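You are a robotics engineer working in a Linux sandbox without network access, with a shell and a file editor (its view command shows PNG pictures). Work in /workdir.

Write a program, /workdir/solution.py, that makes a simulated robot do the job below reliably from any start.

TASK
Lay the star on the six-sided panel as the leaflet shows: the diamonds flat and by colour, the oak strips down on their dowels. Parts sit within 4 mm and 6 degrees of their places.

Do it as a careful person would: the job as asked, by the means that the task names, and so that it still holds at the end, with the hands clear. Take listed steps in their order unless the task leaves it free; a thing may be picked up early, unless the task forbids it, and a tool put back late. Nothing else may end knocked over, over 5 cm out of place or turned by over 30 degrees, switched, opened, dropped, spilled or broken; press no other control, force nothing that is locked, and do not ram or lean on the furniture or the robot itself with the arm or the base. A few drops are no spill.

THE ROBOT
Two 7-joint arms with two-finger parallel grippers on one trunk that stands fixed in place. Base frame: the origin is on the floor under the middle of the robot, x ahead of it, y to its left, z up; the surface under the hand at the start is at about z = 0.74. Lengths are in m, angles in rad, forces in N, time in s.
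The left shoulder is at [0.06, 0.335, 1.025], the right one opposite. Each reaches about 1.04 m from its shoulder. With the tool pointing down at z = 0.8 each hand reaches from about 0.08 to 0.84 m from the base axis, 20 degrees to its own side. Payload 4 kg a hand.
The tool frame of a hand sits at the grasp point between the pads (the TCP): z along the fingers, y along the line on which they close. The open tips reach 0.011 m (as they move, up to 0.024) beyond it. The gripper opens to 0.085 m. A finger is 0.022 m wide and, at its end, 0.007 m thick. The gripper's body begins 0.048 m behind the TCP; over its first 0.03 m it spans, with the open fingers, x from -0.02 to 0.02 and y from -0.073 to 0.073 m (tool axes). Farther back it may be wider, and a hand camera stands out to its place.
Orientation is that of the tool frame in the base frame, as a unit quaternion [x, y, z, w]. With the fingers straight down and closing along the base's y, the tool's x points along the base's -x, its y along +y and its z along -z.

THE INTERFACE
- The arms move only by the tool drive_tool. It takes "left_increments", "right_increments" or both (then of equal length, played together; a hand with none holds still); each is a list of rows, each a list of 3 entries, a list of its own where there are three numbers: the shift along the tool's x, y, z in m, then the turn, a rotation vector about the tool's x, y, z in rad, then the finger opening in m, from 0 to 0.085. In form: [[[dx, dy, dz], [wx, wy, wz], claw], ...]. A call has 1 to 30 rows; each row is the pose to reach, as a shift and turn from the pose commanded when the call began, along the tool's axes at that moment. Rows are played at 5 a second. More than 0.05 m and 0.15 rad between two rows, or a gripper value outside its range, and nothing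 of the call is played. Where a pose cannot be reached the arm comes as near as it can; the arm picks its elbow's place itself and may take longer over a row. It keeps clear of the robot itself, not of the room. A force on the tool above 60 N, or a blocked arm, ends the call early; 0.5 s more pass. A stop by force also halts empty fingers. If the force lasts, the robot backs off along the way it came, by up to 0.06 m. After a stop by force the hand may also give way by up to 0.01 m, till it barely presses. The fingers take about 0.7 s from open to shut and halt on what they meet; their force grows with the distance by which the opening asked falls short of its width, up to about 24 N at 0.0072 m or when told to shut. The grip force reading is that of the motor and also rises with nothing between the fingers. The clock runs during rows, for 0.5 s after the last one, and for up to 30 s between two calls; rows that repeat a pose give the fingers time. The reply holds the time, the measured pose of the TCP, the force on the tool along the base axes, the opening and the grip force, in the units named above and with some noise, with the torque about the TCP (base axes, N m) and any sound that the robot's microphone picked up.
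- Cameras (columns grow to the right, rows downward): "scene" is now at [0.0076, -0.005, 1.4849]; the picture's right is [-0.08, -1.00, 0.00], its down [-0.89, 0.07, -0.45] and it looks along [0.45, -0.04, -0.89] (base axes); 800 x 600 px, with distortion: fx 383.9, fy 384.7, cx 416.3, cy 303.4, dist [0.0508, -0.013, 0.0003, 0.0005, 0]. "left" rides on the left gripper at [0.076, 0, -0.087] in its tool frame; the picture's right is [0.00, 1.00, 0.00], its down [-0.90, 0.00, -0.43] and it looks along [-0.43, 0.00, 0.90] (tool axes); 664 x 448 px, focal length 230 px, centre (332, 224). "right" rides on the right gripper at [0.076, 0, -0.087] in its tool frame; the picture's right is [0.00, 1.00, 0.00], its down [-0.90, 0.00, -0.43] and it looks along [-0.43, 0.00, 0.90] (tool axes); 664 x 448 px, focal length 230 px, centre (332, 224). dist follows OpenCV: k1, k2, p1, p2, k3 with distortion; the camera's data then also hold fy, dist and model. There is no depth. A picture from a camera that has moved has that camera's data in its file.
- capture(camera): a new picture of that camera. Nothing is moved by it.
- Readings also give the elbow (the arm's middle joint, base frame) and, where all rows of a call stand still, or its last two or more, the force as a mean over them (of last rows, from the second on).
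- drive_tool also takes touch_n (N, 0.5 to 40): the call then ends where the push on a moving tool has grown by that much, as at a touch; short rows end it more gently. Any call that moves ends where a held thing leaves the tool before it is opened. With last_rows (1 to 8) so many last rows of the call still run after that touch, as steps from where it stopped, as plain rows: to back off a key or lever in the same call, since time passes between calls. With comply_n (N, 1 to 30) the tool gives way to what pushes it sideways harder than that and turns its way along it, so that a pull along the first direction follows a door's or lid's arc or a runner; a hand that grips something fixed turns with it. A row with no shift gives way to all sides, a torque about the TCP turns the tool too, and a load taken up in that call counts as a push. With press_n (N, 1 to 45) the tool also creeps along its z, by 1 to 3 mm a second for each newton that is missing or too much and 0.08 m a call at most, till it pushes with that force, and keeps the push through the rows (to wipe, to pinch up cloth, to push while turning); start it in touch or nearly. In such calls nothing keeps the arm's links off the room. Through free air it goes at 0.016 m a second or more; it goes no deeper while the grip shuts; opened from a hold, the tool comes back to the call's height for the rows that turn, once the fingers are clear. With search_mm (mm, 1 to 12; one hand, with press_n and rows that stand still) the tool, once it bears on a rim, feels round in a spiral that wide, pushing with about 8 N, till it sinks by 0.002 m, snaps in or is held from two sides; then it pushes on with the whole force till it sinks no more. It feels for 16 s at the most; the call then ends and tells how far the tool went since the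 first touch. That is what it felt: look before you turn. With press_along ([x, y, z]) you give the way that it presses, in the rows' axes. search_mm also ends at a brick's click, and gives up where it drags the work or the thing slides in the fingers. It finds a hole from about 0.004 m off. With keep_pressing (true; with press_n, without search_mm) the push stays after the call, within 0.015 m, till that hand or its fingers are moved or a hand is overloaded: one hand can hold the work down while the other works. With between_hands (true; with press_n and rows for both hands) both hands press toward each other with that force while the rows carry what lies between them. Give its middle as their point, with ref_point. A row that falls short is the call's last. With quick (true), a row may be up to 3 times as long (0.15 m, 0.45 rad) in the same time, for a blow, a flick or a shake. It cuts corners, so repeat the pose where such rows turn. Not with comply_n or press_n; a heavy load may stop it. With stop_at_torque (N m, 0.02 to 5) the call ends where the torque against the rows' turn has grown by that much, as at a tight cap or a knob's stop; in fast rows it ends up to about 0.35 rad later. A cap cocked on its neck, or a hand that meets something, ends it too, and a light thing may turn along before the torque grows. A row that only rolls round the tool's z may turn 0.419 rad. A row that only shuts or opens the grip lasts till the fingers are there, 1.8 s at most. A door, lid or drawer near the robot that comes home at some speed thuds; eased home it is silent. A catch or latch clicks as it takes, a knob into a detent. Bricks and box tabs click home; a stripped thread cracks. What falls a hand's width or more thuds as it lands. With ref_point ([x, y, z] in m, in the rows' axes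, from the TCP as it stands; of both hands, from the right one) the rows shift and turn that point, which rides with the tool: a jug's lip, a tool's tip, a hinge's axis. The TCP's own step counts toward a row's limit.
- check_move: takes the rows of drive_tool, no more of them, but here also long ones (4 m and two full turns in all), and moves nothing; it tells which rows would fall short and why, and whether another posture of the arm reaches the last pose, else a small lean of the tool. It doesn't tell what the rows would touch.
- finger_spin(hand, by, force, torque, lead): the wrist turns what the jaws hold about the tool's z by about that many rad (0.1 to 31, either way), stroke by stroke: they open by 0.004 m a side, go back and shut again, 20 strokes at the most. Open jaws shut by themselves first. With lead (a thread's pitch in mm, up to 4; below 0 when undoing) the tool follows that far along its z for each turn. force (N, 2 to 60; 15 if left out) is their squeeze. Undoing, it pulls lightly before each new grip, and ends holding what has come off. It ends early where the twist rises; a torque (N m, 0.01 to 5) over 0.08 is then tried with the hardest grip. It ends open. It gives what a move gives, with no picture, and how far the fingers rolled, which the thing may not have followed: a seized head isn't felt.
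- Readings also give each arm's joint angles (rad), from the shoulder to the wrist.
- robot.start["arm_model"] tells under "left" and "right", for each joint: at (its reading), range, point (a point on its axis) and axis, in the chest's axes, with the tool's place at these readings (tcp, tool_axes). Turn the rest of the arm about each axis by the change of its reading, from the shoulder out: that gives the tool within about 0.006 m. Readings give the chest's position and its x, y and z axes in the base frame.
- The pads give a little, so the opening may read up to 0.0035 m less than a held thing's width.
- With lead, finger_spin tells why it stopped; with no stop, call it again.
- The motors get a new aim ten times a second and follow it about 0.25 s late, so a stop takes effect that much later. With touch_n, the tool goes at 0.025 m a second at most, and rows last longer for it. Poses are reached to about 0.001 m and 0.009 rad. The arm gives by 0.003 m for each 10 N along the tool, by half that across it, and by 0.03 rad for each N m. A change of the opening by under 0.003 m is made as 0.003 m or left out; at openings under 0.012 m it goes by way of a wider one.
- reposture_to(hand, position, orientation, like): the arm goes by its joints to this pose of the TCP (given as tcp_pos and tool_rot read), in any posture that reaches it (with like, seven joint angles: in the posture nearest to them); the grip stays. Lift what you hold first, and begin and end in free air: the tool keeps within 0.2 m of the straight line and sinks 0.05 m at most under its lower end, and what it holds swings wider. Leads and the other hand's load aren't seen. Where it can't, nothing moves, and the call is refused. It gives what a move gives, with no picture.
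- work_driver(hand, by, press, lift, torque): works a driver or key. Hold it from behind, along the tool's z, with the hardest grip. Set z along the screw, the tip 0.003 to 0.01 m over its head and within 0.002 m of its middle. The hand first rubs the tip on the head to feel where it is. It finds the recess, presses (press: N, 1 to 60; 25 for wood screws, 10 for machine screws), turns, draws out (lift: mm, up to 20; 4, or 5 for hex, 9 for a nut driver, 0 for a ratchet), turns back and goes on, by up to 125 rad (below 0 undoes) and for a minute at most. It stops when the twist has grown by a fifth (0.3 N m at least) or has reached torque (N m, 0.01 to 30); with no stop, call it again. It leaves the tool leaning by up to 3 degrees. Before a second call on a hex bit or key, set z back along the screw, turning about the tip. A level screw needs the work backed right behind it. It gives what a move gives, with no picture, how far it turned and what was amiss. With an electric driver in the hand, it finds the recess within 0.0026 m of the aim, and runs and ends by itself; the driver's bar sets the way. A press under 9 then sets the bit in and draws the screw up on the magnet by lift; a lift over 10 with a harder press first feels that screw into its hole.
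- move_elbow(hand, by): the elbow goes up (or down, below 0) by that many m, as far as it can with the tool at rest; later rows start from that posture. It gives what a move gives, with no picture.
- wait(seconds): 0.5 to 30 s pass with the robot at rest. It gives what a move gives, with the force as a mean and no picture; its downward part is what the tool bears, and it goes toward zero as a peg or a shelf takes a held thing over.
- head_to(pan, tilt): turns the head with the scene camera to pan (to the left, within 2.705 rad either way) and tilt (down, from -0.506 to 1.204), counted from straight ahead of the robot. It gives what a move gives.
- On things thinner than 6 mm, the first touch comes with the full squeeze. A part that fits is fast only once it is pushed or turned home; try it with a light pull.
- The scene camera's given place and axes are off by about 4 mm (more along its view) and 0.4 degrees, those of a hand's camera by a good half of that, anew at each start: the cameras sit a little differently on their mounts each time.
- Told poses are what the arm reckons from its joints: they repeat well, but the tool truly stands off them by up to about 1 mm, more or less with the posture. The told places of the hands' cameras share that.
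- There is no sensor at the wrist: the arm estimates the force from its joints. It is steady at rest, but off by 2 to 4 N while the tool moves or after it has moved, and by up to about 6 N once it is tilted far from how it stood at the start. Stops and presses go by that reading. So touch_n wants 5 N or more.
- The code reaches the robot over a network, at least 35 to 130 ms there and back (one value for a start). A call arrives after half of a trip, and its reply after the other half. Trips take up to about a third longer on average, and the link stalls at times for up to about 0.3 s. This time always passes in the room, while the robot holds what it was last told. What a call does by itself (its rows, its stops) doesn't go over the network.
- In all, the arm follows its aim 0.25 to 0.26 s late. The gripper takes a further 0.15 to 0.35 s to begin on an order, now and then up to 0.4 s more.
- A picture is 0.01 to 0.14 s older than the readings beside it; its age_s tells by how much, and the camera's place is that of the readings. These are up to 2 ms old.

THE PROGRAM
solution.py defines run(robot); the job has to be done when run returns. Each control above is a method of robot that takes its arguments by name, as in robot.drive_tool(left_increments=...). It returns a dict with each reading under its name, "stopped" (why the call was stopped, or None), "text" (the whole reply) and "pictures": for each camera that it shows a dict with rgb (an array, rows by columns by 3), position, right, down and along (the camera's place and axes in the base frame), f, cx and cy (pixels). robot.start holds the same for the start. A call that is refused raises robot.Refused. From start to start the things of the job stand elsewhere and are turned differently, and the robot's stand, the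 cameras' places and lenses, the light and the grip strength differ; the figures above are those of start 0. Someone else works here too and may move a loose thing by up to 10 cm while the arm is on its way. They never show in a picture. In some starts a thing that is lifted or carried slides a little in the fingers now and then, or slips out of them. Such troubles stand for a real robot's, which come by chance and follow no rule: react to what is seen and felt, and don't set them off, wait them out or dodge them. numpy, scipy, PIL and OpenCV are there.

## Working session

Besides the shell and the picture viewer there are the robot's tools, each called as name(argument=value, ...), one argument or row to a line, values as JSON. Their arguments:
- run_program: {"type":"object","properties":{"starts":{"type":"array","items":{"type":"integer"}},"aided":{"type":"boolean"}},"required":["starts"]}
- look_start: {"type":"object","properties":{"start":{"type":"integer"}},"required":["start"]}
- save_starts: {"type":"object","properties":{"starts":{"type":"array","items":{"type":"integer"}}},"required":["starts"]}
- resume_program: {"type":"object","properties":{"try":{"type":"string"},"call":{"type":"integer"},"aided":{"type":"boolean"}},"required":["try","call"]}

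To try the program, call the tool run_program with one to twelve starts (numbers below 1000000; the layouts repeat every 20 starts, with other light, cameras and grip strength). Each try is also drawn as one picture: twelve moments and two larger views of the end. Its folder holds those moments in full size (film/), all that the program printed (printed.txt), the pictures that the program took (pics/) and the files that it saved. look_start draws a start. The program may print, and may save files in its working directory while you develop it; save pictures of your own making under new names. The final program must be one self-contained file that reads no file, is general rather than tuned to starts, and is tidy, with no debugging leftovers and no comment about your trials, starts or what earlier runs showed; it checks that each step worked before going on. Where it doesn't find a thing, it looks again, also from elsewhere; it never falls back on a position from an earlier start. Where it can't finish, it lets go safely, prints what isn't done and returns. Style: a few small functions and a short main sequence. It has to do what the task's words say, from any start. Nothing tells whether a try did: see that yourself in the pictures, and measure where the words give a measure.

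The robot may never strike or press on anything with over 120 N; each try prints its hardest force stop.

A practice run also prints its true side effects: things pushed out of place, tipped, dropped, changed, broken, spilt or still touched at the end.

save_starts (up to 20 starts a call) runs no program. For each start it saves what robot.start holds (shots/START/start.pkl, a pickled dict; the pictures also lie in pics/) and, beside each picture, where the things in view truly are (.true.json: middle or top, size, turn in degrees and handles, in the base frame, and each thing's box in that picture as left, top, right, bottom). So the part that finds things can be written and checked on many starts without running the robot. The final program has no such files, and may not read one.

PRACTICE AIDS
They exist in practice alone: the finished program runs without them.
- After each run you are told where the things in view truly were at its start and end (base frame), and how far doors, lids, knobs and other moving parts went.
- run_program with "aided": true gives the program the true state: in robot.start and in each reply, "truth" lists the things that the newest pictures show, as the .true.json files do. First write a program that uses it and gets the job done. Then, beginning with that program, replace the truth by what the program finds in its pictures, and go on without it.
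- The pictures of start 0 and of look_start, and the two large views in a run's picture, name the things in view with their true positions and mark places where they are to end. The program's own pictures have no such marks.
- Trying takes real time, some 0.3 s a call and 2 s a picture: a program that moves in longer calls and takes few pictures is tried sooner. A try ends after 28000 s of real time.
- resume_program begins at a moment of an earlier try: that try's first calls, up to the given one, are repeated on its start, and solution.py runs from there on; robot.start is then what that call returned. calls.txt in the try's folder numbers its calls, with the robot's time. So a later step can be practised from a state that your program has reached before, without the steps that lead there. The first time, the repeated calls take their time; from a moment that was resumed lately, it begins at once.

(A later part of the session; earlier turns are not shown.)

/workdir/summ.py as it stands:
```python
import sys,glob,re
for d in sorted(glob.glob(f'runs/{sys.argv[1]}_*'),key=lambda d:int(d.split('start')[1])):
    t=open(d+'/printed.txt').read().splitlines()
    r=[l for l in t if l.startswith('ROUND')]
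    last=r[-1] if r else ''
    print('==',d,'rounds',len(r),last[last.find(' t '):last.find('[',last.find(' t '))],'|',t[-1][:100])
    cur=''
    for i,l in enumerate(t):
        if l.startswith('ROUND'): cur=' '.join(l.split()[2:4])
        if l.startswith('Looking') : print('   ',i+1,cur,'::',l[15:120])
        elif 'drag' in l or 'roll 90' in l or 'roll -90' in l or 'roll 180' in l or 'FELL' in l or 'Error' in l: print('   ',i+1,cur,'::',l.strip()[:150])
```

```bash
cd /workdir; ls runs | tail -6; python3 summ.py 011
```

```text
011_start12
011_start14
011_start17
011_start3
011_start5
011_start6
== runs/011_start3 rounds 24  t 778.8 cpu 112  | Not laid: {'blue': 2, 'cream': 4, 'orange': 1, 'teal': 1, 'oak': 3}
    55 0 oak :: SHORT right 121.1 [626.4   72.   813.1   -0.13  -0.13 -89.84] [ 0.57  0.65 -9.1  -0.16  0.16  0.  ] [ 0.6 -0.6  0.1] [ 0.54  1.19 -0.31  0.61  0.29  1
    98 1 oak :: the part would not go down
    164 2 oak :: SHORT right 302.5 [ 580.5    -9.8   814.1    -0.31   -0.16 -151.04] [ 0.09  0.38 -8.   -0.06  0.22  0.  ] [ 0.7 -0.9 -1. ] [ 0.54  0.93 -0.02  1.15  0
    195 4 cream :: SHORT right 347.1 [740.7  -97.8  870.6   -0.12  -0.23 -35.02] [-6.91  5.27 -0.67 -0.04  0.25 -0.02] [1.2 0.5 1.2] [ 0.32  1.35 -0.37  0.04  0.37  1.75
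    196 4 cream :: the hand did not arrive
    257 0 oak :: the part is not where it was
    301 5 teal :: drag [0.1  1.33] 0.06532524151588684
    348 5 teal :: drag [16.45  0.  ] -3.710357895131852e-17
    369 5 teal :: drag [-1.58 -1.42] -0.07563856230025036
    390 5 teal :: drag [-3.21  0.24] 0.13402581065273697
    411 5 teal :: drag [1.91 1.18] 0.44523199701550376
    433 5 teal :: drag [-1.7   0.05] 0.7943718534179557
    455 7 blue :: drag [-14.25  -8.23] 1.0938001810170933e-15
    499 5 teal :: drag [-0.9  -1.44] 0.3840489418902412
    522 5 teal :: the fingers missed the part
    544 5 teal :: drag [-1.33 -2.13] -0.19429655983656827
    565 6 orange :: drag [ 1.01 -3.  ] -0.8731284054344278
== runs/011_start5 rounds 16  t 640.9 cpu 49  | Not laid: {'oak': 4, 'cream': 6, 'teal': 2, 'orange': 2, 'blue': 2}
    42 0 oak :: the part is not where it was
    64 0 oak :: SHORT right 135.2 [576.4   72.1  812.5   -0.13   0.13 -89.6 ] [ 0.3   0.34 -8.    0.   -0.   -0.  ] [-1.2 -1.1  0. ] [ 0.51  1.08 -0.42  0.89  0.39  1
    87 1 oak :: SHORT right 173.6 [530.5  151.7  811.5    0.12  -0.23 -30.27] [-0.31  0.35 -9.3  -0.11  0.03  0.  ] [-1.6  1.4 -1.2] [ 0.61  1.16 -0.61  0.78  0.58  1
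    101 2 oak :: measure oak [669.5  291.5  748.25  -1.38  -0.7   97.36] roll -90
    118 2 oak :: measure oak [474.34 313.76 755.76   1.14  -0.06  10.15] roll -90
    135 2 oak :: measure oak [475.25 309.4  755.13  -3.74   0.02  10.26] roll -90
    152 2 oak :: measure oak [475.88 309.77 756.29  -3.07  -0.19  10.16] roll -90
    173 0 oak :: drag [-0.7  -1.54] 0.3657711084090723
    187 2 oak :: measure oak [474.66 315.67 756.11   3.55  -0.13  10.42] roll -90
    204 2 oak :: measure oak [475.54 308.24 755.46  -4.32  -0.57  10.15] roll -90
    221 2 oak :: measure oak [ 484.74  311.67  755.06    2.12   -7.05 -169.46] roll 90
    241 0 oak :: drag [-1.62 -0.28] 0.2617079058768286
    255 2 oak :: measure oak [464.85 315.08 756.     3.3   -0.17   9.73] roll -90
    272 2 oak :: measure oak [475.66 307.32 756.27  -4.03  -0.91   9.74] roll -90
    289 2 oak :: measure oak [475.13 309.68 755.91  -6.91  -1.48  10.39] roll -90
    306 2 oak :: measure oak [475.52 310.03 755.91  -0.19  -0.22   9.95] roll -90
== runs/011_start6 rounds 24  t 753.9 cpu 106  | Not laid: {'oak': 4, 'cream': 4, 'blue': 1, 'orange': 1, 'teal': 1}
    77 0 oak :: SHORT left 158.8 [577.5  -77.4  811.8   -0.13  -0.    89.6 ] [ 0.37 -0.31 -8.6  -0.08 -0.24  0.  ] [ 0.1  1.1 -1. ] [ 0.55  1.07 -0.3   0.88  0.28  1.
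    85 1 oak :: the part is not where it was
    136 2 oak :: SHORT left 264.4 [ 533.   -156.7   812.     -0.16   -0.   -150.09] [-0.38  0.2  -8.5  -0.14  0.08 -0.11] [-0.4  1.2 -1.8] [ 0.88  1.11  0.26  0.76 -0.
    247 5 teal :: drag [0.87 2.55] 0.3168235357333755
    268 5 teal :: drag [ -8.23 -14.25] 8.514211220172925e-16
    312 8 cream :: the part is not where it was
    364 2 oak :: the part slipped out
    387 0 oak :: drag [-2.38 -1.28] 0.28520173620324124
    410 0 oak :: drag [0.59 0.74] 0.06298928084064584
    435 0 oak :: drag [16.45  0.  ] -5.299589011079597e-17
    450 8 cream :: the part is not where it was
    474 2 oak :: drag [ -8.23 -14.25] -1.714446886155668e-15
    497 8 cream :: the hand did not arrive
    521 0 oak :: the part was not felt
    543 5 teal :: drag [-0.54 -1.91] -0.7412969154646422
    567 1 oak :: drag [1.07 1.4 ] 0.16398885503590763
    590 0 oak :: drag [-16.45   0.  ] -1.4946080445327272e-16
== runs/011_start12 rounds 15  t 349.6 cpu 46  | Not laid: {'oak': 5, 'cream': 6, 'teal': 2, 'orange': 2, 'blue': 2}
    50 0 oak :: the part could not be made out
    92 0 oak :: SHORT left 174.5 [626.3   20.7  811.8   -0.13  -0.25  89.35] [ 0.38 -0.53 -8.4   0.08  0.08 -0.  ] [-0.6 -0.9 -1.2] [ 0.26  1.1  -0.66  0.96  0.62  1.
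    107 1 oak :: the part could not be made out
    122 1 oak :: the part could not be made out
    135 1 oak :: measure oak [ 709.16 -142.37  753.09  -16.76   14.07  -99.44] roll -90
    138 1 oak :: SHORT right 211.8 [ 717.4  -140.7   828.7    -7.19    6.01  -99.98] [ 0.75 14.18 17.11 10.82 -1.88  0.32] [ 0.  -1.6  0. ] [ 0.26  1.4  -0.26  0.06  0
    139 1 oak :: the hand did not arrive
    140 1 oak :: SHORT right 212.7 [ 716.7  -140.5   837.1    -6.93    6.01 -100.15] [  0.18   1.93 -11.78   0.15  -0.19  -0.15] [-0.1 -0.9  1. ] [ 0.26  1.41 -0.25  0
    156 1 oak :: SHORT right 224.9 [ 715.9  -148.8   827.5    -7.46    5.89 -100.22] [ 6.67 13.99 15.71 10.64 -2.17  0.34] [-0.6 -0.6  1.2] [ 0.23  1.35 -0.25  0.18  0
    157 1 oak :: the hand did not arrive
    170 1 oak :: measure oak [ 708.93 -143.33  752.72  -16.12   15.1   -99.09] roll -90
    173 1 oak :: SHORT right 238.4 [ 717.7  -140.3   827.8    -6.67    6.4   -99.98] [-1.85 14.17 16.69 11.19 -1.47  0.01] [ 0.  -0.1  0.7] [ 0.25  1.38 -0.26  0.1   0
    174 1 oak :: the hand did not arrive
    175 1 oak :: SHORT right 239.4 [ 718.1  -140.4   837.4    -6.53    6.4   -99.99] [  0.19   0.95 -10.44   0.07  -0.09   0.01] [ 0.5 -1.9  0.7] [ 0.26  1.4  -0.24  0
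    188 1 oak :: measure oak [ 709.1  -142.69  753.21  -16.7    14.6   -99.35] roll -90
    191 1 oak :: SHORT right 251.9 [ 717.6  -139.8   827.4    -6.93    6.01 -100.15] [-0.88 14.23 15.83 11.28 -1.75  0.09] [-0.5 -0.4  0.3] [ 0.26  1.41 -0.24  0.04  0
    192 1 oak :: the hand did not arrive
    193 1 oak :: SHORT right 252.8 [ 718.5  -140.4   837.3    -6.66    5.75 -100.23] [  0.66   0.44 -10.07   0.33  -0.04  -0.07] [ 0.1 -0.2  0.4] [ 0.26  1.4  -0.24  0
    209 1 oak :: SHORT right 265.4 [ 718.7  -141.3   827.8    -6.93    5.88  -99.99] [-1.7  12.34 15.75 11.04 -2.24  0.51] [ 0.8 -2.7  1.3] [ 0.26  1.4  -0.23  0.06  0
    210 1 oak :: the hand did not arrive
    211 1 oak :: SHORT right 266.3 [ 717.9  -141.6   837.3    -6.79    6.01  -99.9 ] [  0.68   2.03 -10.7   -0.01  -0.16   0.1 ] [-0.8 -1.3  1. ] [ 0.26  1.4  -0.23  0
    224 1 oak :: measure oak [ 708.87 -144.44  752.66  -16.26   14.89  -99.23] roll -90
    227 1 oak :: SHORT right 278.8 [ 718.4  -140.4   827.6    -6.67    6.54 -100.14] [-2.77 13.55 16.62 11.04 -1.77  0.02] [ 0.2 -1.2  0.9] [ 0.25  1.4  -0.23  0.07  0
    228 1 oak :: the hand did not arrive
    229 1 oak :: SHORT right 279.8 [ 717.8  -141.3   836.4    -6.67    6.54 -100.14] [  1.12   1.67 -11.36  -0.    -0.    -0.  ] [ 1.1 -1.7 -0.8] [ 0.25  1.4  -0.2   0
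    247 1 oak :: SHORT right 292.1 [ 718.2  -141.2   827.6    -6.8     5.75 -100.16] [-1.42 12.46 15.85 10.7  -2.63  0.54] [ 0.5 -1.9  1.1] [ 0.25  1.37 -0.2   0.12  0
    248 1 oak :: the hand did not arrive
    264 0 oak :: drag [-2.48  1.61] 0.7409246183636753
    277 1 oak :: measure oak [ 708.69 -144.26  752.99  -16.1    15.19  -99.12] roll -90
    280 1 oak :: SHORT right 330.5 [ 717.4  -147.4   828.3    -6.79    6.66  -99.81] [-10.87  13.3   16.55  11.    -1.43   0.21] [-0.9 -0.4  0. ] [ 0.23  1.37 -0.39  0
    281 1 oak :: the hand did not arrive
    282 1 oak :: SHORT right 331.4 [ 718.3  -147.5   837.8    -6.66    6.53  -99.82] [  0.08   0.51 -10.47   0.16  -0.01  -0.  ] [1.2 0.  0.5] [ 0.24  1.4  -0.38  0.04
    298 1 oak :: SHORT right 343.9 [ 717.8  -141.2   828.2    -7.07    6.02 -100.55] [-1.43 13.6  16.76 10.73 -2.43 -0.01] [ 0.  -1.1  1. ] [ 0.25  1.4  -0.3   0.06  0
    299 1 oak :: the hand did not arrive
    300 1 oak :: SHORT right 344.8 [ 717.1  -141.3   836.8    -6.94    5.89 -100.56] [  0.44   1.89 -11.58   0.16  -0.02  -0.  ] [ 0.3 -1.5  0.1] [ 0.26  1.4  -0.3   0
    313 1 oak :: measure oak [ 708.93 -144.1   753.58  -15.36   15.57  -98.86] roll -90
    316 1 oak :: SHORT right 357.0 [ 719.  -140.3  827.    -6.4    6.4  -99.9] [-3.68 12.65 15.22 11.25 -0.87 -0.18] [-0.8 -1.5  0.3] [ 0.25  1.4  -0.29  0.07  0.24  1
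    317 1 oak :: the hand did not arrive
== runs/011_start14 rounds 13  t 233.8 cpu 35  | Not laid: {'oak': 6, 'cream': 6, 'teal': 2, 'orange': 2, 'blue': 2}
    49 0 oak :: SHORT right 92.4 [ 747.6  -113.8   826.9    -0.59    0.95  -50.05] [-17.47  11.05  12.5    8.65   7.34  -2.26] [ 1.  -0.5  0.8] [ 0.3   1.41 -0.25  0.
    50 0 oak :: the hand did not arrive
    65 0 oak :: SHORT right 104.5 [ 750.2  -116.1   827.6    -0.35    0.59  -50.05] [-14.16   9.09  11.71   7.67   8.58  -2.35] [ 0.9  0.1 -0.3] [ 0.29  1.4  -0.25  0
    66 0 oak :: the hand did not arrive
    81 0 oak :: SHORT right 116.8 [ 749.8  -116.9   827.5    -0.35    0.71  -49.69] [-14.02  10.12  12.22   8.01   8.29  -1.92] [ 1.1 -0.2 -0.1] [ 0.29  1.4  -0.24  0
    82 0 oak :: the hand did not arrive
    97 0 oak :: SHORT right 129.0 [ 752.7  -117.8   827.5    -0.24    0.35  -49.8 ] [-11.33   7.88  11.62   7.55   8.74  -2.05] [ 0.7 -1.   0.3] [ 0.29  1.41 -0.22  0
    98 0 oak :: the hand did not arrive
    113 0 oak :: SHORT right 141.3 [ 750.3  -116.3   827.9    -0.36    0.59  -50.31] [-13.95   9.56  12.34   8.1    8.58  -2.62] [ 2.2 -1.   0.4] [ 0.29  1.4  -0.23  0
    114 0 oak :: the hand did not arrive
    129 0 oak :: SHORT right 153.8 [ 753.5  -119.6   828.4     0.12    0.35  -49.9 ] [-9.34  9.93 12.84  9.58  8.78 -2.26] [0.9 0.3 0.5] [ 0.28  1.39 -0.21  0.07  0.2 
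    130 0 oak :: the hand did not arrive
    145 0 oak :: SHORT right 166.1 [ 750.9  -117.8   828.3    -0.12    0.71  -49.69] [-12.17   9.84  13.25   8.16   7.97  -1.84] [ 1.2  0.2 -0.1] [ 0.29  1.4  -0.21  0
    146 0 oak :: the hand did not arrive
    161 0 oak :: SHORT right 178.3 [ 750.4  -116.3   828.1    -0.24    0.71  -49.9 ] [-13.82   9.44  12.86   8.14   8.18  -2.11] [ 2.3 -0.6 -1.1] [ 0.29  1.4  -0.18  0
    162 0 oak :: the hand did not arrive
    177 0 oak :: SHORT right 190.7 [ 753.2  -121.2   827.7    -0.35    0.24  -50.05] [-7.85 11.14 13.17  8.91  8.35 -2.32] [ 1.4 -0.5 -0.3] [ 0.29  1.4  -0.15  0.04  0
    178 0 oak :: the hand did not arrive
    193 0 oak :: SHORT right 203.5 [ 761.5  -130.9   827.9     0.24   -0.59  -50.05] [ 5.02 10.86 13.27  9.9   8.92 -2.31] [ 1.7 -1.1  0.5] [ 0.27  1.41 -0.12  0.03  0
    194 0 oak :: the hand did not arrive
    209 0 oak :: SHORT right 216.2 [ 761.2  -131.2   827.7     0.47   -0.24  -49.9 ] [ 4.53 10.84 12.46  9.45  8.9  -2.13] [0.6 0.6 0.8] [ 0.27  1.4  -0.09  0.04  0.08
    210 0 oak :: the hand did not arrive
    225 0 oak :: SHORT right 228.4 [ 754.6  -123.6   828.     -0.12    0.35  -49.8 ] [-5.58 11.45 12.91  9.04  8.43 -2.13] [ 0.9 -0.7  1.3] [ 0.28  1.4  -0.04  0.04  0
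    226 0 oak :: the hand did not arrive
    241 0 oak :: SHORT right 240.5 [ 753.8  -119.6   829.     -0.24   -0.    -50.05] [-8.98  8.73 13.85  8.16  8.92 -2.34] [ 0.6 -0.9 -0.8] [ 0.29  1.4  -0.01  0.04  0
    242 0 oak :: the hand did not arrive
== runs/011_start17 rounds 14  t 684.4 cpu 86  | Not laid: {'oak': 5, 'cream': 6, 'teal': 2, 'orange': 2, 'blue': 2}
    55 0 oak :: SHORT right 135.0 [626.7  -78.4  811.6   -0.25  -0.25 -89.35] [ 0.27  0.32 -9.   -0.24  0.24  0.  ] [ 1.6 -0.4 -2.2] [ 0.16  1.04 -0.62  1.09  0.58  1
    68 1 oak :: measure oak [722.99  68.07 747.13   0.34   0.45 -87.41] roll -90
    84 1 oak :: measure oak [526.2  161.11 757.21  -0.9   -0.37   9.63] roll -90
    100 1 oak :: measure oak [ 545.49  139.56  757.36    1.84    1.25 -169.7 ] roll -90
    116 1 oak :: measure oak [545.83 139.3  757.77  -3.42  -1.22   9.71] roll -90
    132 1 oak :: measure oak [545.65 141.   757.35  -0.42  -0.93   9.86] roll -90
    148 1 oak :: measure oak [ 545.15  141.08  757.47    1.43    1.64 -170.15] roll -90
    164 1 oak :: measure oak [ 545.66  139.82  756.4     0.45    1.78 -170.66] roll -90
    180 1 oak :: measure oak [ 545.4   140.08  757.16    1.43    1.58 -170.07] roll -90
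    196 1 oak :: measure oak [ 545.97  139.45  757.65    1.48    1.21 -170.14] roll -90
    212 1 oak :: measure oak [ 545.92  139.95  757.39    1.45    1.8  -169.8 ] roll -90
    228 1 oak :: measure oak [544.95 140.01 758.06  -3.64  -2.04   9.51] roll -90
    244 1 oak :: measure oak [545.32 140.12 756.45  -0.61  -0.63   9.54] roll -90
    260 1 oak :: measure oak [ 546.08  138.36  758.07    1.56    2.06 -169.94] roll -90
```

```bash
cd /workdir && ls && wc -l src/*.py && cat src/a_geom.py src/b_vision.py
```

```text
build.sh
dbg.py
lib.py
lib0.py
m1.py
m2.py
m3.py
old
pics
runs
sheet.py
shots
solution.py
src
start0
summ.py
t1.py
t2.py
t3.py
x.npy
  124 src/a_geom.py
  145 src/b_vision.py
   87 src/c_parts.py
   77 src/d_hand.py
   20 src/dev.py
  235 src/e_bench.py
  193 src/f_handling.py
  102 src/g_main.py
  983 total
"""Lays the star top of the plant stand, step by step as its leaflet shows."""
from collections import Counter
from contextlib import suppress
from dataclasses import dataclass
from itertools import product

import cv2
import numpy as np
from scipy.spatial.transform import Rotation

inv, norm = np.linalg.inv, np.linalg.norm


# ---------------------------------------------------------------- geometry (metres, degrees, 4 x 4 poses)

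def frame(x=0.0, y=0.0, z=0.0, rx=0.0, ry=0.0, rz=0.0):
    """The pose with this shift and this rotation vector."""
    pose = np.eye(4)
    pose[:3, :3] = cv2.Rodrigues(np.radians([rx, ry, rz]))[0]
    pose[:3, 3] = x, y, z
    return pose


def numbers(pose):
    """The six numbers from which frame() builds this pose."""
    return np.r_[pose[:3, 3], Rotation.from_matrix(pose[:3, :3]).as_rotvec(degrees=True)]


def apply(pose, points):
    return np.asarray(points) @ pose[:3, :3].T + pose[:3, 3]


def yaw_of(pose):
    return np.degrees(np.arctan2(pose[1, 0], pose[0, 0]))


def tilt_of(pose):
    return np.degrees(np.arccos(np.clip(pose[2, 2], -1, 1)))


def levelled(pose, most=0.0):
    """The pose with its tilt cut down to at most so much."""
    axis = np.cross(pose[:3, 2], [0, 0, 1])
    turn = axis / (norm(axis) + 1e-9) * max(tilt_of(pose) - most, 0)
    return frame(*pose[:3, 3], *turn) @ frame(*-pose[:3, 3]) @ pose


def apart(a, b):
    """The level distance between two poses."""
    return norm(a[:2, 3] - b[:2, 3])


def ramp(value, low, high):
    return np.clip((value - low) / (high - low), 0, 1)


class Prism:
    """A convex upright solid, with sample points along its edges."""

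    def __init__(self, outline, low, high):
        self.outline = np.array(outline, float)
        n = len(outline)
        top, foot = np.c_[outline, np.full(n, high)], np.c_[outline, np.full(n, low)]
        sides = np.cross(np.roll(top, -1, 0) - top, [0, 0, 1])
        self.corners = np.r_[top, foot]
        self.normals = np.r_[sides / norm(sides, axis=1)[:, None], [[0, 0, 1], [0, 0, -1]]]
        self.offsets = (self.corners @ self.normals.T).max(0)
        points, along, faces = [], [], []
        for i in range(n):
            j = (i + 1) % n
            for a, b, pair in (top[i], top[j], (i, n)), (foot[i], foot[j], (i, n + 1)), (top[j], foot[j], (i, j)):
                count = int(np.sqrt(norm(b - a)) * 70)
                points += list(np.linspace(a, b, count + 2)[1:-1])
                along += [(b - a) / norm(b - a)] * count
                faces += [pair] * count
        self.points, self.along, self.faces = np.array(points), np.array(along), np.array(faces)
        self.on_rim = self.faces[:, 1] == n
        self.rim = self.points[self.on_rim]

    def distance(self, pose, points):
        """How far each point lies outside the solid (below 0: inside)."""
        return (apply(inv(pose), points) @ self.normals.T - self.offsets).max(-1)

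    def hides(self, pose, eye, points, margin):
        """Which points the solid, grown by the margin, hides from the eye."""
        back = inv(pose)
        start = apply(back, eye)
        rate = (apply(back, points) - start) @ self.normals.T + 1e-12
        reach = (self.offsets + margin - self.normals @ start) / rate
        return np.where(rate < 0, reach, 0).max(1) < np.where(rate > 0, reach, 1).min(1).clip(None, 1)


def box(x, ys, low, high):
    return Prism([(-x, min(ys)), (x, min(ys)), (x, max(ys)), (-x, max(ys))], low, high)


# ---------------------------------------------------------------- the kit and the gripper

THICK = 0.016
DOWEL_HEIGHT = 0.008
PANEL = Prism([apply(frame(rz=30 + 60 * k), [0.1147, 0, 0])[:2] for k in range(6)], -0.012, 0)
DIAMOND = Prism([(0.0408, 0), (0, 0.02355), (-0.0408, 0), (0, -0.02355)], -THICK / 2, THICK / 2)
STRIP = Prism([(0.057, 0.008), (-0.057, 0.008), (-0.0478, -0.008), (0.0478, -0.008)], -THICK / 2, THICK / 2)
DOWN = frame(ry=180)
CAMERA_PLACE = 0.076, 0, -0.087


def shape_of(kind):
    return {"panel": PANEL, "oak": STRIP}.get(kind, DIAMOND)


def tip_reach(width):
    """How far the fingertips reach beyond the tool's centre at this opening."""
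    return np.interp(width, [0.02, 0.041, 0.06, 0.085], [0.024, 0.023, 0.0195, 0.011])


def fingers(width):
    """The two fingers as boxes in the tool's frame."""
    tip = tip_reach(width)
    tiers = (0.011, 0.0075, tip), (0.013, 0.014, tip - 0.02), (0.02, 0.035, tip - 0.04)
    return [box(x, (s * width / 2, s * (width / 2 + thick)), -0.06, end) for x, thick, end in tiers for s in (1, -1)]


PALM = box(0.02, (-0.075, 0.075), -0.1, -0.045)


# ---------------------------------------------------------------- seeing

class View:
    """A picture with its camera. The mount corrects the camera's told place; the tool's fingers hide part of it."""

    def __init__(self, picture, mount=np.eye(4), grey=(1, 1, 1), tool=None, width=0.0):
        self.told = frame(*picture["position"])
        axes = np.c_[picture["right"], picture["down"], picture["along"]]
        self.told[:3, :3] = Rotation.from_matrix(axes).as_matrix()
        self.pose, self.grey = self.told @ mount, np.array(grey, np.float32)
        self.focal = np.array([picture["f"], picture.get("fy", picture["f"])])
        self.centre = np.array([picture["cx"], picture["cy"]]) - 0.5
        self.radial = picture.get("dist", [0, 0])[:2]
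        self.image = cv2.GaussianBlur(picture["rgb"].astype(np.float32), (0, 0), 0.6)
        self.hiders = [] if tool is None else [(solid, tool, 0.001) for solid in [PALM, *fingers(width)]]

    def pixels(self, local):
        flat = local[..., :2] / np.maximum(local[..., 2:], 0.01)
        r2 = np.minimum((flat ** 2).sum(-1, keepdims=True), 3)
        return flat * (1 + self.radial[0] * r2 + self.radial[1] * r2 ** 2) * self.focal + self.centre

    def project(self, points):
        return self.pixels(apply(inv(self.pose), points))

    def sample(self, uv):
        uv = np.array(uv, np.float32, ndmin=3)
        return cv2.remap(self.image, uv[..., 0], uv[..., 1], cv2.INTER_LINEAR, borderMode=cv2.BORDER_REPLICATE)

    def sees(self, points, hiders=()):
        uv = self.project(points)
        seen = ((uv > 4) & (uv < np.array(self.image.shape[1::-1]) - 5)).all(1)
        for solid, pose, margin in [*self.hiders, *hiders]:
            seen[seen] = ~solid.hides(pose, self.pose[:3, 3], points[seen], margin)
        return seen

    def colours(self, points, hiders=()):
        """The colours of those points that can be seen."""
        return self.sample(self.project(points))[0][self.sees(points, hiders)]


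def likeness(rgb, grey, kind):
    """How well colours fit a kind of part, from 0 to 1, given the camera's grey."""
    red, green, blue = np.moveaxis(np.log(rgb / grey + 3), -1, 0)
    redder, yellower = red - green, green - blue
    teal, orange = ramp(-redder, 0.25, 0.45), ramp(redder - 0.6 * yellower, 0.1, 0.16)
    if kind == "cream":
        pale = np.maximum(ramp(yellower, 0.08, 0.13), ramp(rgb[..., 1], 235, 250))
        return pale * ramp(-yellower, -0.33, -0.27) * ramp(-redder, -0.17, -0.12) * (1 - teal)
    return {"teal": teal, "orange": orange, "blue": ramp(-yellower, 0.08, 0.17) * (1 - teal),
            "oak": ramp(redder + yellower, 0.6, 0.74) * (1 - orange), "panel": ramp(rgb.max(-1), 60, 150)}[kind]


def spot(view, kinds, centre, half, hiders=(), cell=0.002):
    """Rough poses of things whose tops lie in a level square: (score, kind, pose), best first."""
    ticks = np.arange(-half, half, cell)
    grid = np.stack(np.meshgrid(ticks, ticks, 0.0, indexing="ij"), -1)[:, :, 0] + centre
    seen = view.sees(grid.reshape(-1, 3), hiders).reshape(grid.shape[:2])
    rgb = view.sample(view.project(grid))
    down, right = np.gradient(np.log(rgb + 30), axis=(0, 1))
    edges = ((down + 1j * right) ** 2).sum(-1)
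    edges = edges / (abs(edges) + 0.003) * cv2.erode(seen.astype(np.uint8), None)
    layers = [cv2.GaussianBlur(part.astype(np.float32), (0, 0), 0.8) for part in (edges.real, edges.imag)]
    found = []
    for kind in kinds:
        shape = shape_of(kind)
        colour = (likeness(rgb, view.grey, kind) * seen).astype(np.float32)
        yaws = np.arange(-30, 30, 3) if kind == "panel" else np.arange(-90, 90, 5)
        scores = np.array([match_outline(layers, colour, shape, yaw, cell) for yaw in yaws])
        best = scores.max(0)
        for i, j in np.argwhere((best > 0.15) & (best == cv2.dilate(best, np.ones((11, 11))))):
            top = frame(*grid[i, j], rz=yaws[scores[:, i, j].argmax()])
            found.append((best[i, j], kind, top @ frame(z=-shape.corners[0, 2])))
    return sorted(found, key=lambda item: -item[0])


def match_outline(layers, colour, shape, yaw, cell):
    """At every cell, how well the top face, turned so, meets edges along its rim and its colour within."""
    turn = frame(rz=yaw)
    radius = int(norm(shape.outline, axis=1).max() / cell) + 2
    cells = np.rint(apply(turn, shape.rim)[:, :2] / cell).astype(int) + radius
    along = apply(turn, shape.along[shape.on_rim])
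    wanted = np.zeros((2 * radius + 1,) * 2, complex)
    np.add.at(wanted, tuple(cells.T), -(along[:, 0] + 1j * along[:, 1]) ** 2 / len(cells))
    face = cv2.fillConvexPoly(np.zeros(wanted.shape, np.float32), cv2.convexHull(cells[:, ::-1].astype(np.int32)), 1)
    real, imaginary, inside = (cv2.filter2D(layer, -1, kernel, borderType=cv2.BORDER_CONSTANT) for layer, kernel in
                               zip([*layers, colour], (wanted.real, wanted.imag, face / face.sum())))
    return (real + imaginary) * inside


def match_edges(view, shape, seen_as, reach, hiders):
    """For a shape posed in the camera's frame: its edge points in sight, their normals in the picture,
    the picture's edges within reach of them, and how clear these are."""
    eye = inv(seen_as)[:3, 3]
    breadth = (shape.normals @ eye - shape.offsets) / (eye @ eye) * view.focal[0] * THICK
    keep = (breadth[shape.faces] > 1.5).any(1)
    keep[keep] = view.sees(apply(view.pose @ seen_as, shape.points[keep]), hiders)
    points = shape.points[keep]
    if len(points) == 0:
        return points, points[:, :2], points[:, :2], points[:, 0]
    uv = view.pixels(apply(seen_as, points))
    along = view.pixels(apply(seen_as, points + 0.001 * shape.along[keep])) - uv
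    along /= norm(along, axis=1)[:, None] + 1e-9
    across = along[:, ::-1] * [-1, 1]
    steps = np.arange(-reach - 1, reach + 1.01, 0.5)
    line = uv[:, None] + steps[:, None] * across[:, None]
    profile = sum(view.sample(line + k * along[:, None]) for k in (-1.3, 0, 1.3)) / 3
    slope = norm(profile[:, 2:] - profile[:, :-2], axis=2) / (profile[:, 1:-1].max(2) + 60)
    before, mid, after = slope[:, :-2], slope[:, 1:-1], slope[:, 2:]
    peaks = np.where((mid >= before) & (mid > after), np.minimum(mid, 0.08 + 0.1 * mid), 0)
    peaks *= np.exp(-(steps[2:-2] / reach) ** 2)
    at = np.arange(len(points)), peaks.argmax(1)
    shift = steps[2:-2][at[1]] + 0.25 * ((before - after) / (before - 2 * mid + after - 1e-9))[at].clip(-1, 1)
    return points, across, uv + shift[:, None] * across, ramp(mid[at], 0.015, 0.05) * (peaks[at] > 0)


def fit_edges(sights, spread, reaches):
    """Finds the unknowns that lay shapes' edges on those in the pictures, and how well each edge point then fits.

    A sight is (view, shape, a function from the unknowns to the shape's pose in the camera's frame, hiders).
    The spread says how far each unknown is expected to lie from 0; the reaches are search widths in pixels."""
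    spread = np.array(spread, float)
    x = np.zeros(len(spread))

    def misses(values):
        return np.concatenate([((view.pixels(apply(model(values), points)) - edge) * across).sum(1)
                               for (view, _, model, _), (points, across, edge, _) in zip(sights, matches)])

    for reach in reaches:
        matches = [match_edges(view, shape, model(x), reach, hiders) for view, shape, model, hiders in sights]
        clear, miss = np.concatenate([match[3] for match in matches]), misses(x)
        slopes = np.array([(misses(x + 0.01 * step) - miss) / 0.01 for step in np.diag(spread)])
        change = np.zeros(len(x))
        for scale in reach / np.array([2, 4, 5, 5]):
            weighted = slopes * clear / (1 + ((miss + change @ slopes) / scale) ** 2) / (reach / 2) ** 2
            change = np.linalg.solve(weighted @ slopes.T + np.eye(len(x)), -weighted @ miss - x / spread)
        x = x + change * spread
    return x, clear * np.exp(-(misses(x) / 0.9) ** 2)


def fit_pose(views, shape, guess, spread, hiders=(), reaches=(6, 4, 2.5, 2)):
    sights = [(view, shape, lambda x, seen=inv(view.pose) @ guess: seen @ frame(*x), hiders) for view in views]
    x, fits = fit_edges(sights, spread, reaches)
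    return guess @ frame(*x), fits
```

```bash
cd /workdir && cat src/c_parts.py src/d_hand.py
```

```text
# ---------------------------------------------------------------- telling how a part lies

@dataclass(eq=False)
class Part:
    kind: str
    pose: np.ndarray

    @property
    def shape(self):
        return shape_of(self.kind)

    @property
    def width(self):
        return THICK if self.kind == "oak" else 0.0408

    @property
    def roll(self):
        """The quarter turns about its length that bring the face now on top to +z."""
        return max((0, 90, 180, -90) if self.kind == "oak" else (0,), key=lambda angle: (self.pose @ frame(rx=angle))[2, 2])

    @property
    def upright(self):
        return self.pose @ frame(rx=self.roll)

    @property
    def twins(self):
        """The poses that amount to the same."""
        return [self.pose] if self.kind == "oak" else [self.pose, self.pose @ frame(rz=180)]


def merit(fits):
    return (fits - 0.35).sum()


def best_fit(views, shape, guesses, spread, hiders=(), hops=8):
    """The best edge fit from several guesses and from hops around the leader."""
    dice = np.random.default_rng(0)
    trials = [fit_pose(views, shape, guess, spread, hiders, (8, 5, 3, 2)) for guess in guesses]
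    for _ in range(hops):
        leader = max(trials, key=lambda trial: merit(trial[1]))[0]
        trials.append(fit_pose(views, shape, leader @ frame(*dice.normal(0, 0.6, 6) * spread), spread, hiders))
    return max(trials, key=lambda trial: merit(trial[1]))[0]


def shows(views, part, hiders=()):
    """Whether the part is really there, by its edges in every view and by the colour of its upper face."""
    fits = [fit_pose([view], part.shape, part.pose, np.full(6, 1e-4), hiders, (2,))[1] for view in views]
    face = apply(part.upright, part.shape.rim * [0.6, 0.6, 1])
    colour = np.concatenate([likeness(view.colours(face, hiders), view.grey, part.kind) for view in views])
    print('   shows', part.kind, [(len(f), round(float(f.sum() / max(len(f), 1)), 2)) for f in fits], len(colour), round(float(colour.sum() / max(len(colour), 1)), 2))  #DBG
    return (all(fit.sum() >= 0.35 * len(fit) for fit in fits) and sum(map(np.sum, fits)) > 20
            and colour.sum() > 0.25 * len(colour))


def hole_darkness(view, pose):
    """How much darker than the wood a strip's -z face is where the holes belong; None if the face is out of sight."""
    sight = apply(inv(pose), view.pose[:3, 3])
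    ring = np.array([apply(frame(rz=angle), [0.0015, 0, -THICK / 2]) for angle in range(0, 360, 45)])
    contrasts = []
    for x in -0.03, 0.03:
        hole, *wood = (view.colours(apply(pose, ring + [x + aside, 0, 0])) for aside in (0, -0.009, 0.009))
        if min(map(len, [hole, *wood])) > 3:
            contrasts.append(1 - hole.mean() / min(patch.mean() for patch in wood))
    return np.mean(contrasts) if contrasts and -sight[2] > 0.25 * norm(sight) else None


def measure(views, part, hiders):
    """The exact pose of a part spotted in the first view, or None. A strip's -z is the face with the holes."""
    ray = part.pose[:3, 3] - views[0].pose[:3, 3]
    heights = [frame(*ray / ray[2] * rise) @ part.pose for rise in (0, -0.009, 0.009, 0.018, 0.027)]
    leans = frame(), frame(rx=22), frame(rx=-22), frame(ry=14), frame(ry=-14)
    turns = [frame(rx=angle) for angle in ((0, 90, 180, -90) if part.kind == "oak" else (0,))]
    spread = np.array([0.003, 0.003, 0.004, 12, 6, 3])
    pose = best_fit(views, part.shape, [at @ lean for at in heights for lean in leans], spread, hiders)
    pose = best_fit(views, part.shape, [Part(part.kind, at).upright @ turn for at in (pose, part.pose) for turn in turns],
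                    spread, hiders)

    def holes_below(side):
        seen = [hole_darkness(view, side) for view in views] if part.kind == "oak" else []
        print('   holes', seen) if seen else 0  #DBG
        return sum(value - 0.08 for value in seen if value is not None) + 0.001 * side[2, 2]

    found = Part(part.kind, max(pose, pose @ frame(ry=180), key=holes_below))
    print('  measure', part.kind, mm(found.upright), 'roll', found.roll)  #DBG
    return found.pose if shows(views, found, hiders) else None


# ---------------------------------------------------------------- moving

class Trouble(Exception):
    """A step did not work; the job looks again and retries."""


class Hand:
    def __init__(self, robot, side):
        self.robot, self.side, self.reply = robot, side, robot.start
        self.sign = 1 if side == "left" else -1
        self.opening, self.mount, self.grey = 0.085, np.eye(4), np.ones(3)
        self.ready = False
        self.held = None    # the part between the fingers, posed in the tool's frame

    def read(self, name):
        return np.array(self.reply[f"{self.side}_{name}"])

    @property
    def pose(self):
        pose = frame(*self.read("tcp_pos"))
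        pose[:3, :3] = Rotation.from_quat(self.read("tool_rot")).as_matrix()
        return pose

    def heading(self, pose):
        """The way the camera faces, counted within the wrist's one turn of travel."""
        return self.sign * ((self.sign * yaw_of(pose @ DOWN) + 60) % 360 - 60)

    def strain(self, pose):
        """How ill the pose suits the wrist, whose travel is shorter far out on the hand's own side."""
        turned = self.sign * self.heading(pose)
        spare = min(turned + 36 - 135 * max(self.sign * pose[1, 3] - 0.22, 0), 277 - turned)
        return abs(turned - 80) / 200 + max(20 - spare, 0) / 10 + 20 * (spare < 0)

    def path(self, goals, step):
        """Poses along straight lines through the goals, never turning through the wrist's stop."""
        def unwrapped(pose):
            heading = self.heading(pose)
            return np.r_[pose[:3, 3], numbers(frame(rz=-heading) @ pose @ DOWN)[3:], heading]

        corners, poses = [unwrapped(pose) for pose in (self.pose, *goals)], []
        for start, end in zip(corners, corners[1:]):
            way = end - start
            count = int(max(norm(way[:3]) / step, (norm(way[3:6]) + abs(way[6])) / 7.5)) + 1
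            poses += [frame(*p[:3], rz=p[6]) @ frame(0, 0, 0, *p[3:6]) @ DOWN
                      for p in np.linspace(start, end, count + 1)[1:]]
        return poses

    def move(self, *goals, step=0.04, dwell=1, **options):
        """Drives through the goals; False if the hand was stopped or fell short."""
        origin, poses = self.pose, self.path(goals, step)
        poses += poses[-1:] * dwell
        for chunk in np.array_split(np.array(poses), (len(poses) + 22) // 23):
            rows = [numbers(inv(origin) @ pose) for pose in chunk]
            rows = [[row[:3].tolist(), np.radians(row[3:]).tolist(), float(self.opening)] for row in rows]
            self.reply = self.robot.drive_tool(**{f"{self.side}_increments": rows}, **options)
            origin = chunk[-1]
            left_over = numbers(inv(self.pose) @ origin)
            if self.reply["stopped"] or norm(left_over[:3]) > 0.008 or norm(left_over[3:]) > 3:
                log_short(self, origin, options)  #DBG
                return False
        return True

    def grip(self, opening):
        self.opening = opening
        self.move(self.pose, dwell=4)

    def holds(self):
        return self.opening == 0 and self.read("width") > 0.008

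    def look(self):
        """A view from the hand's camera, placed by the tool so that both share the arm's error."""
        picture = self.robot.capture(camera=self.side)["pictures"][self.side]
        picture = dict(picture, position=apply(self.pose, CAMERA_PLACE))
        keep(picture, self)  #DBG
        return View(picture, self.mount, self.grey, self.pose, float(self.read("width")))
```

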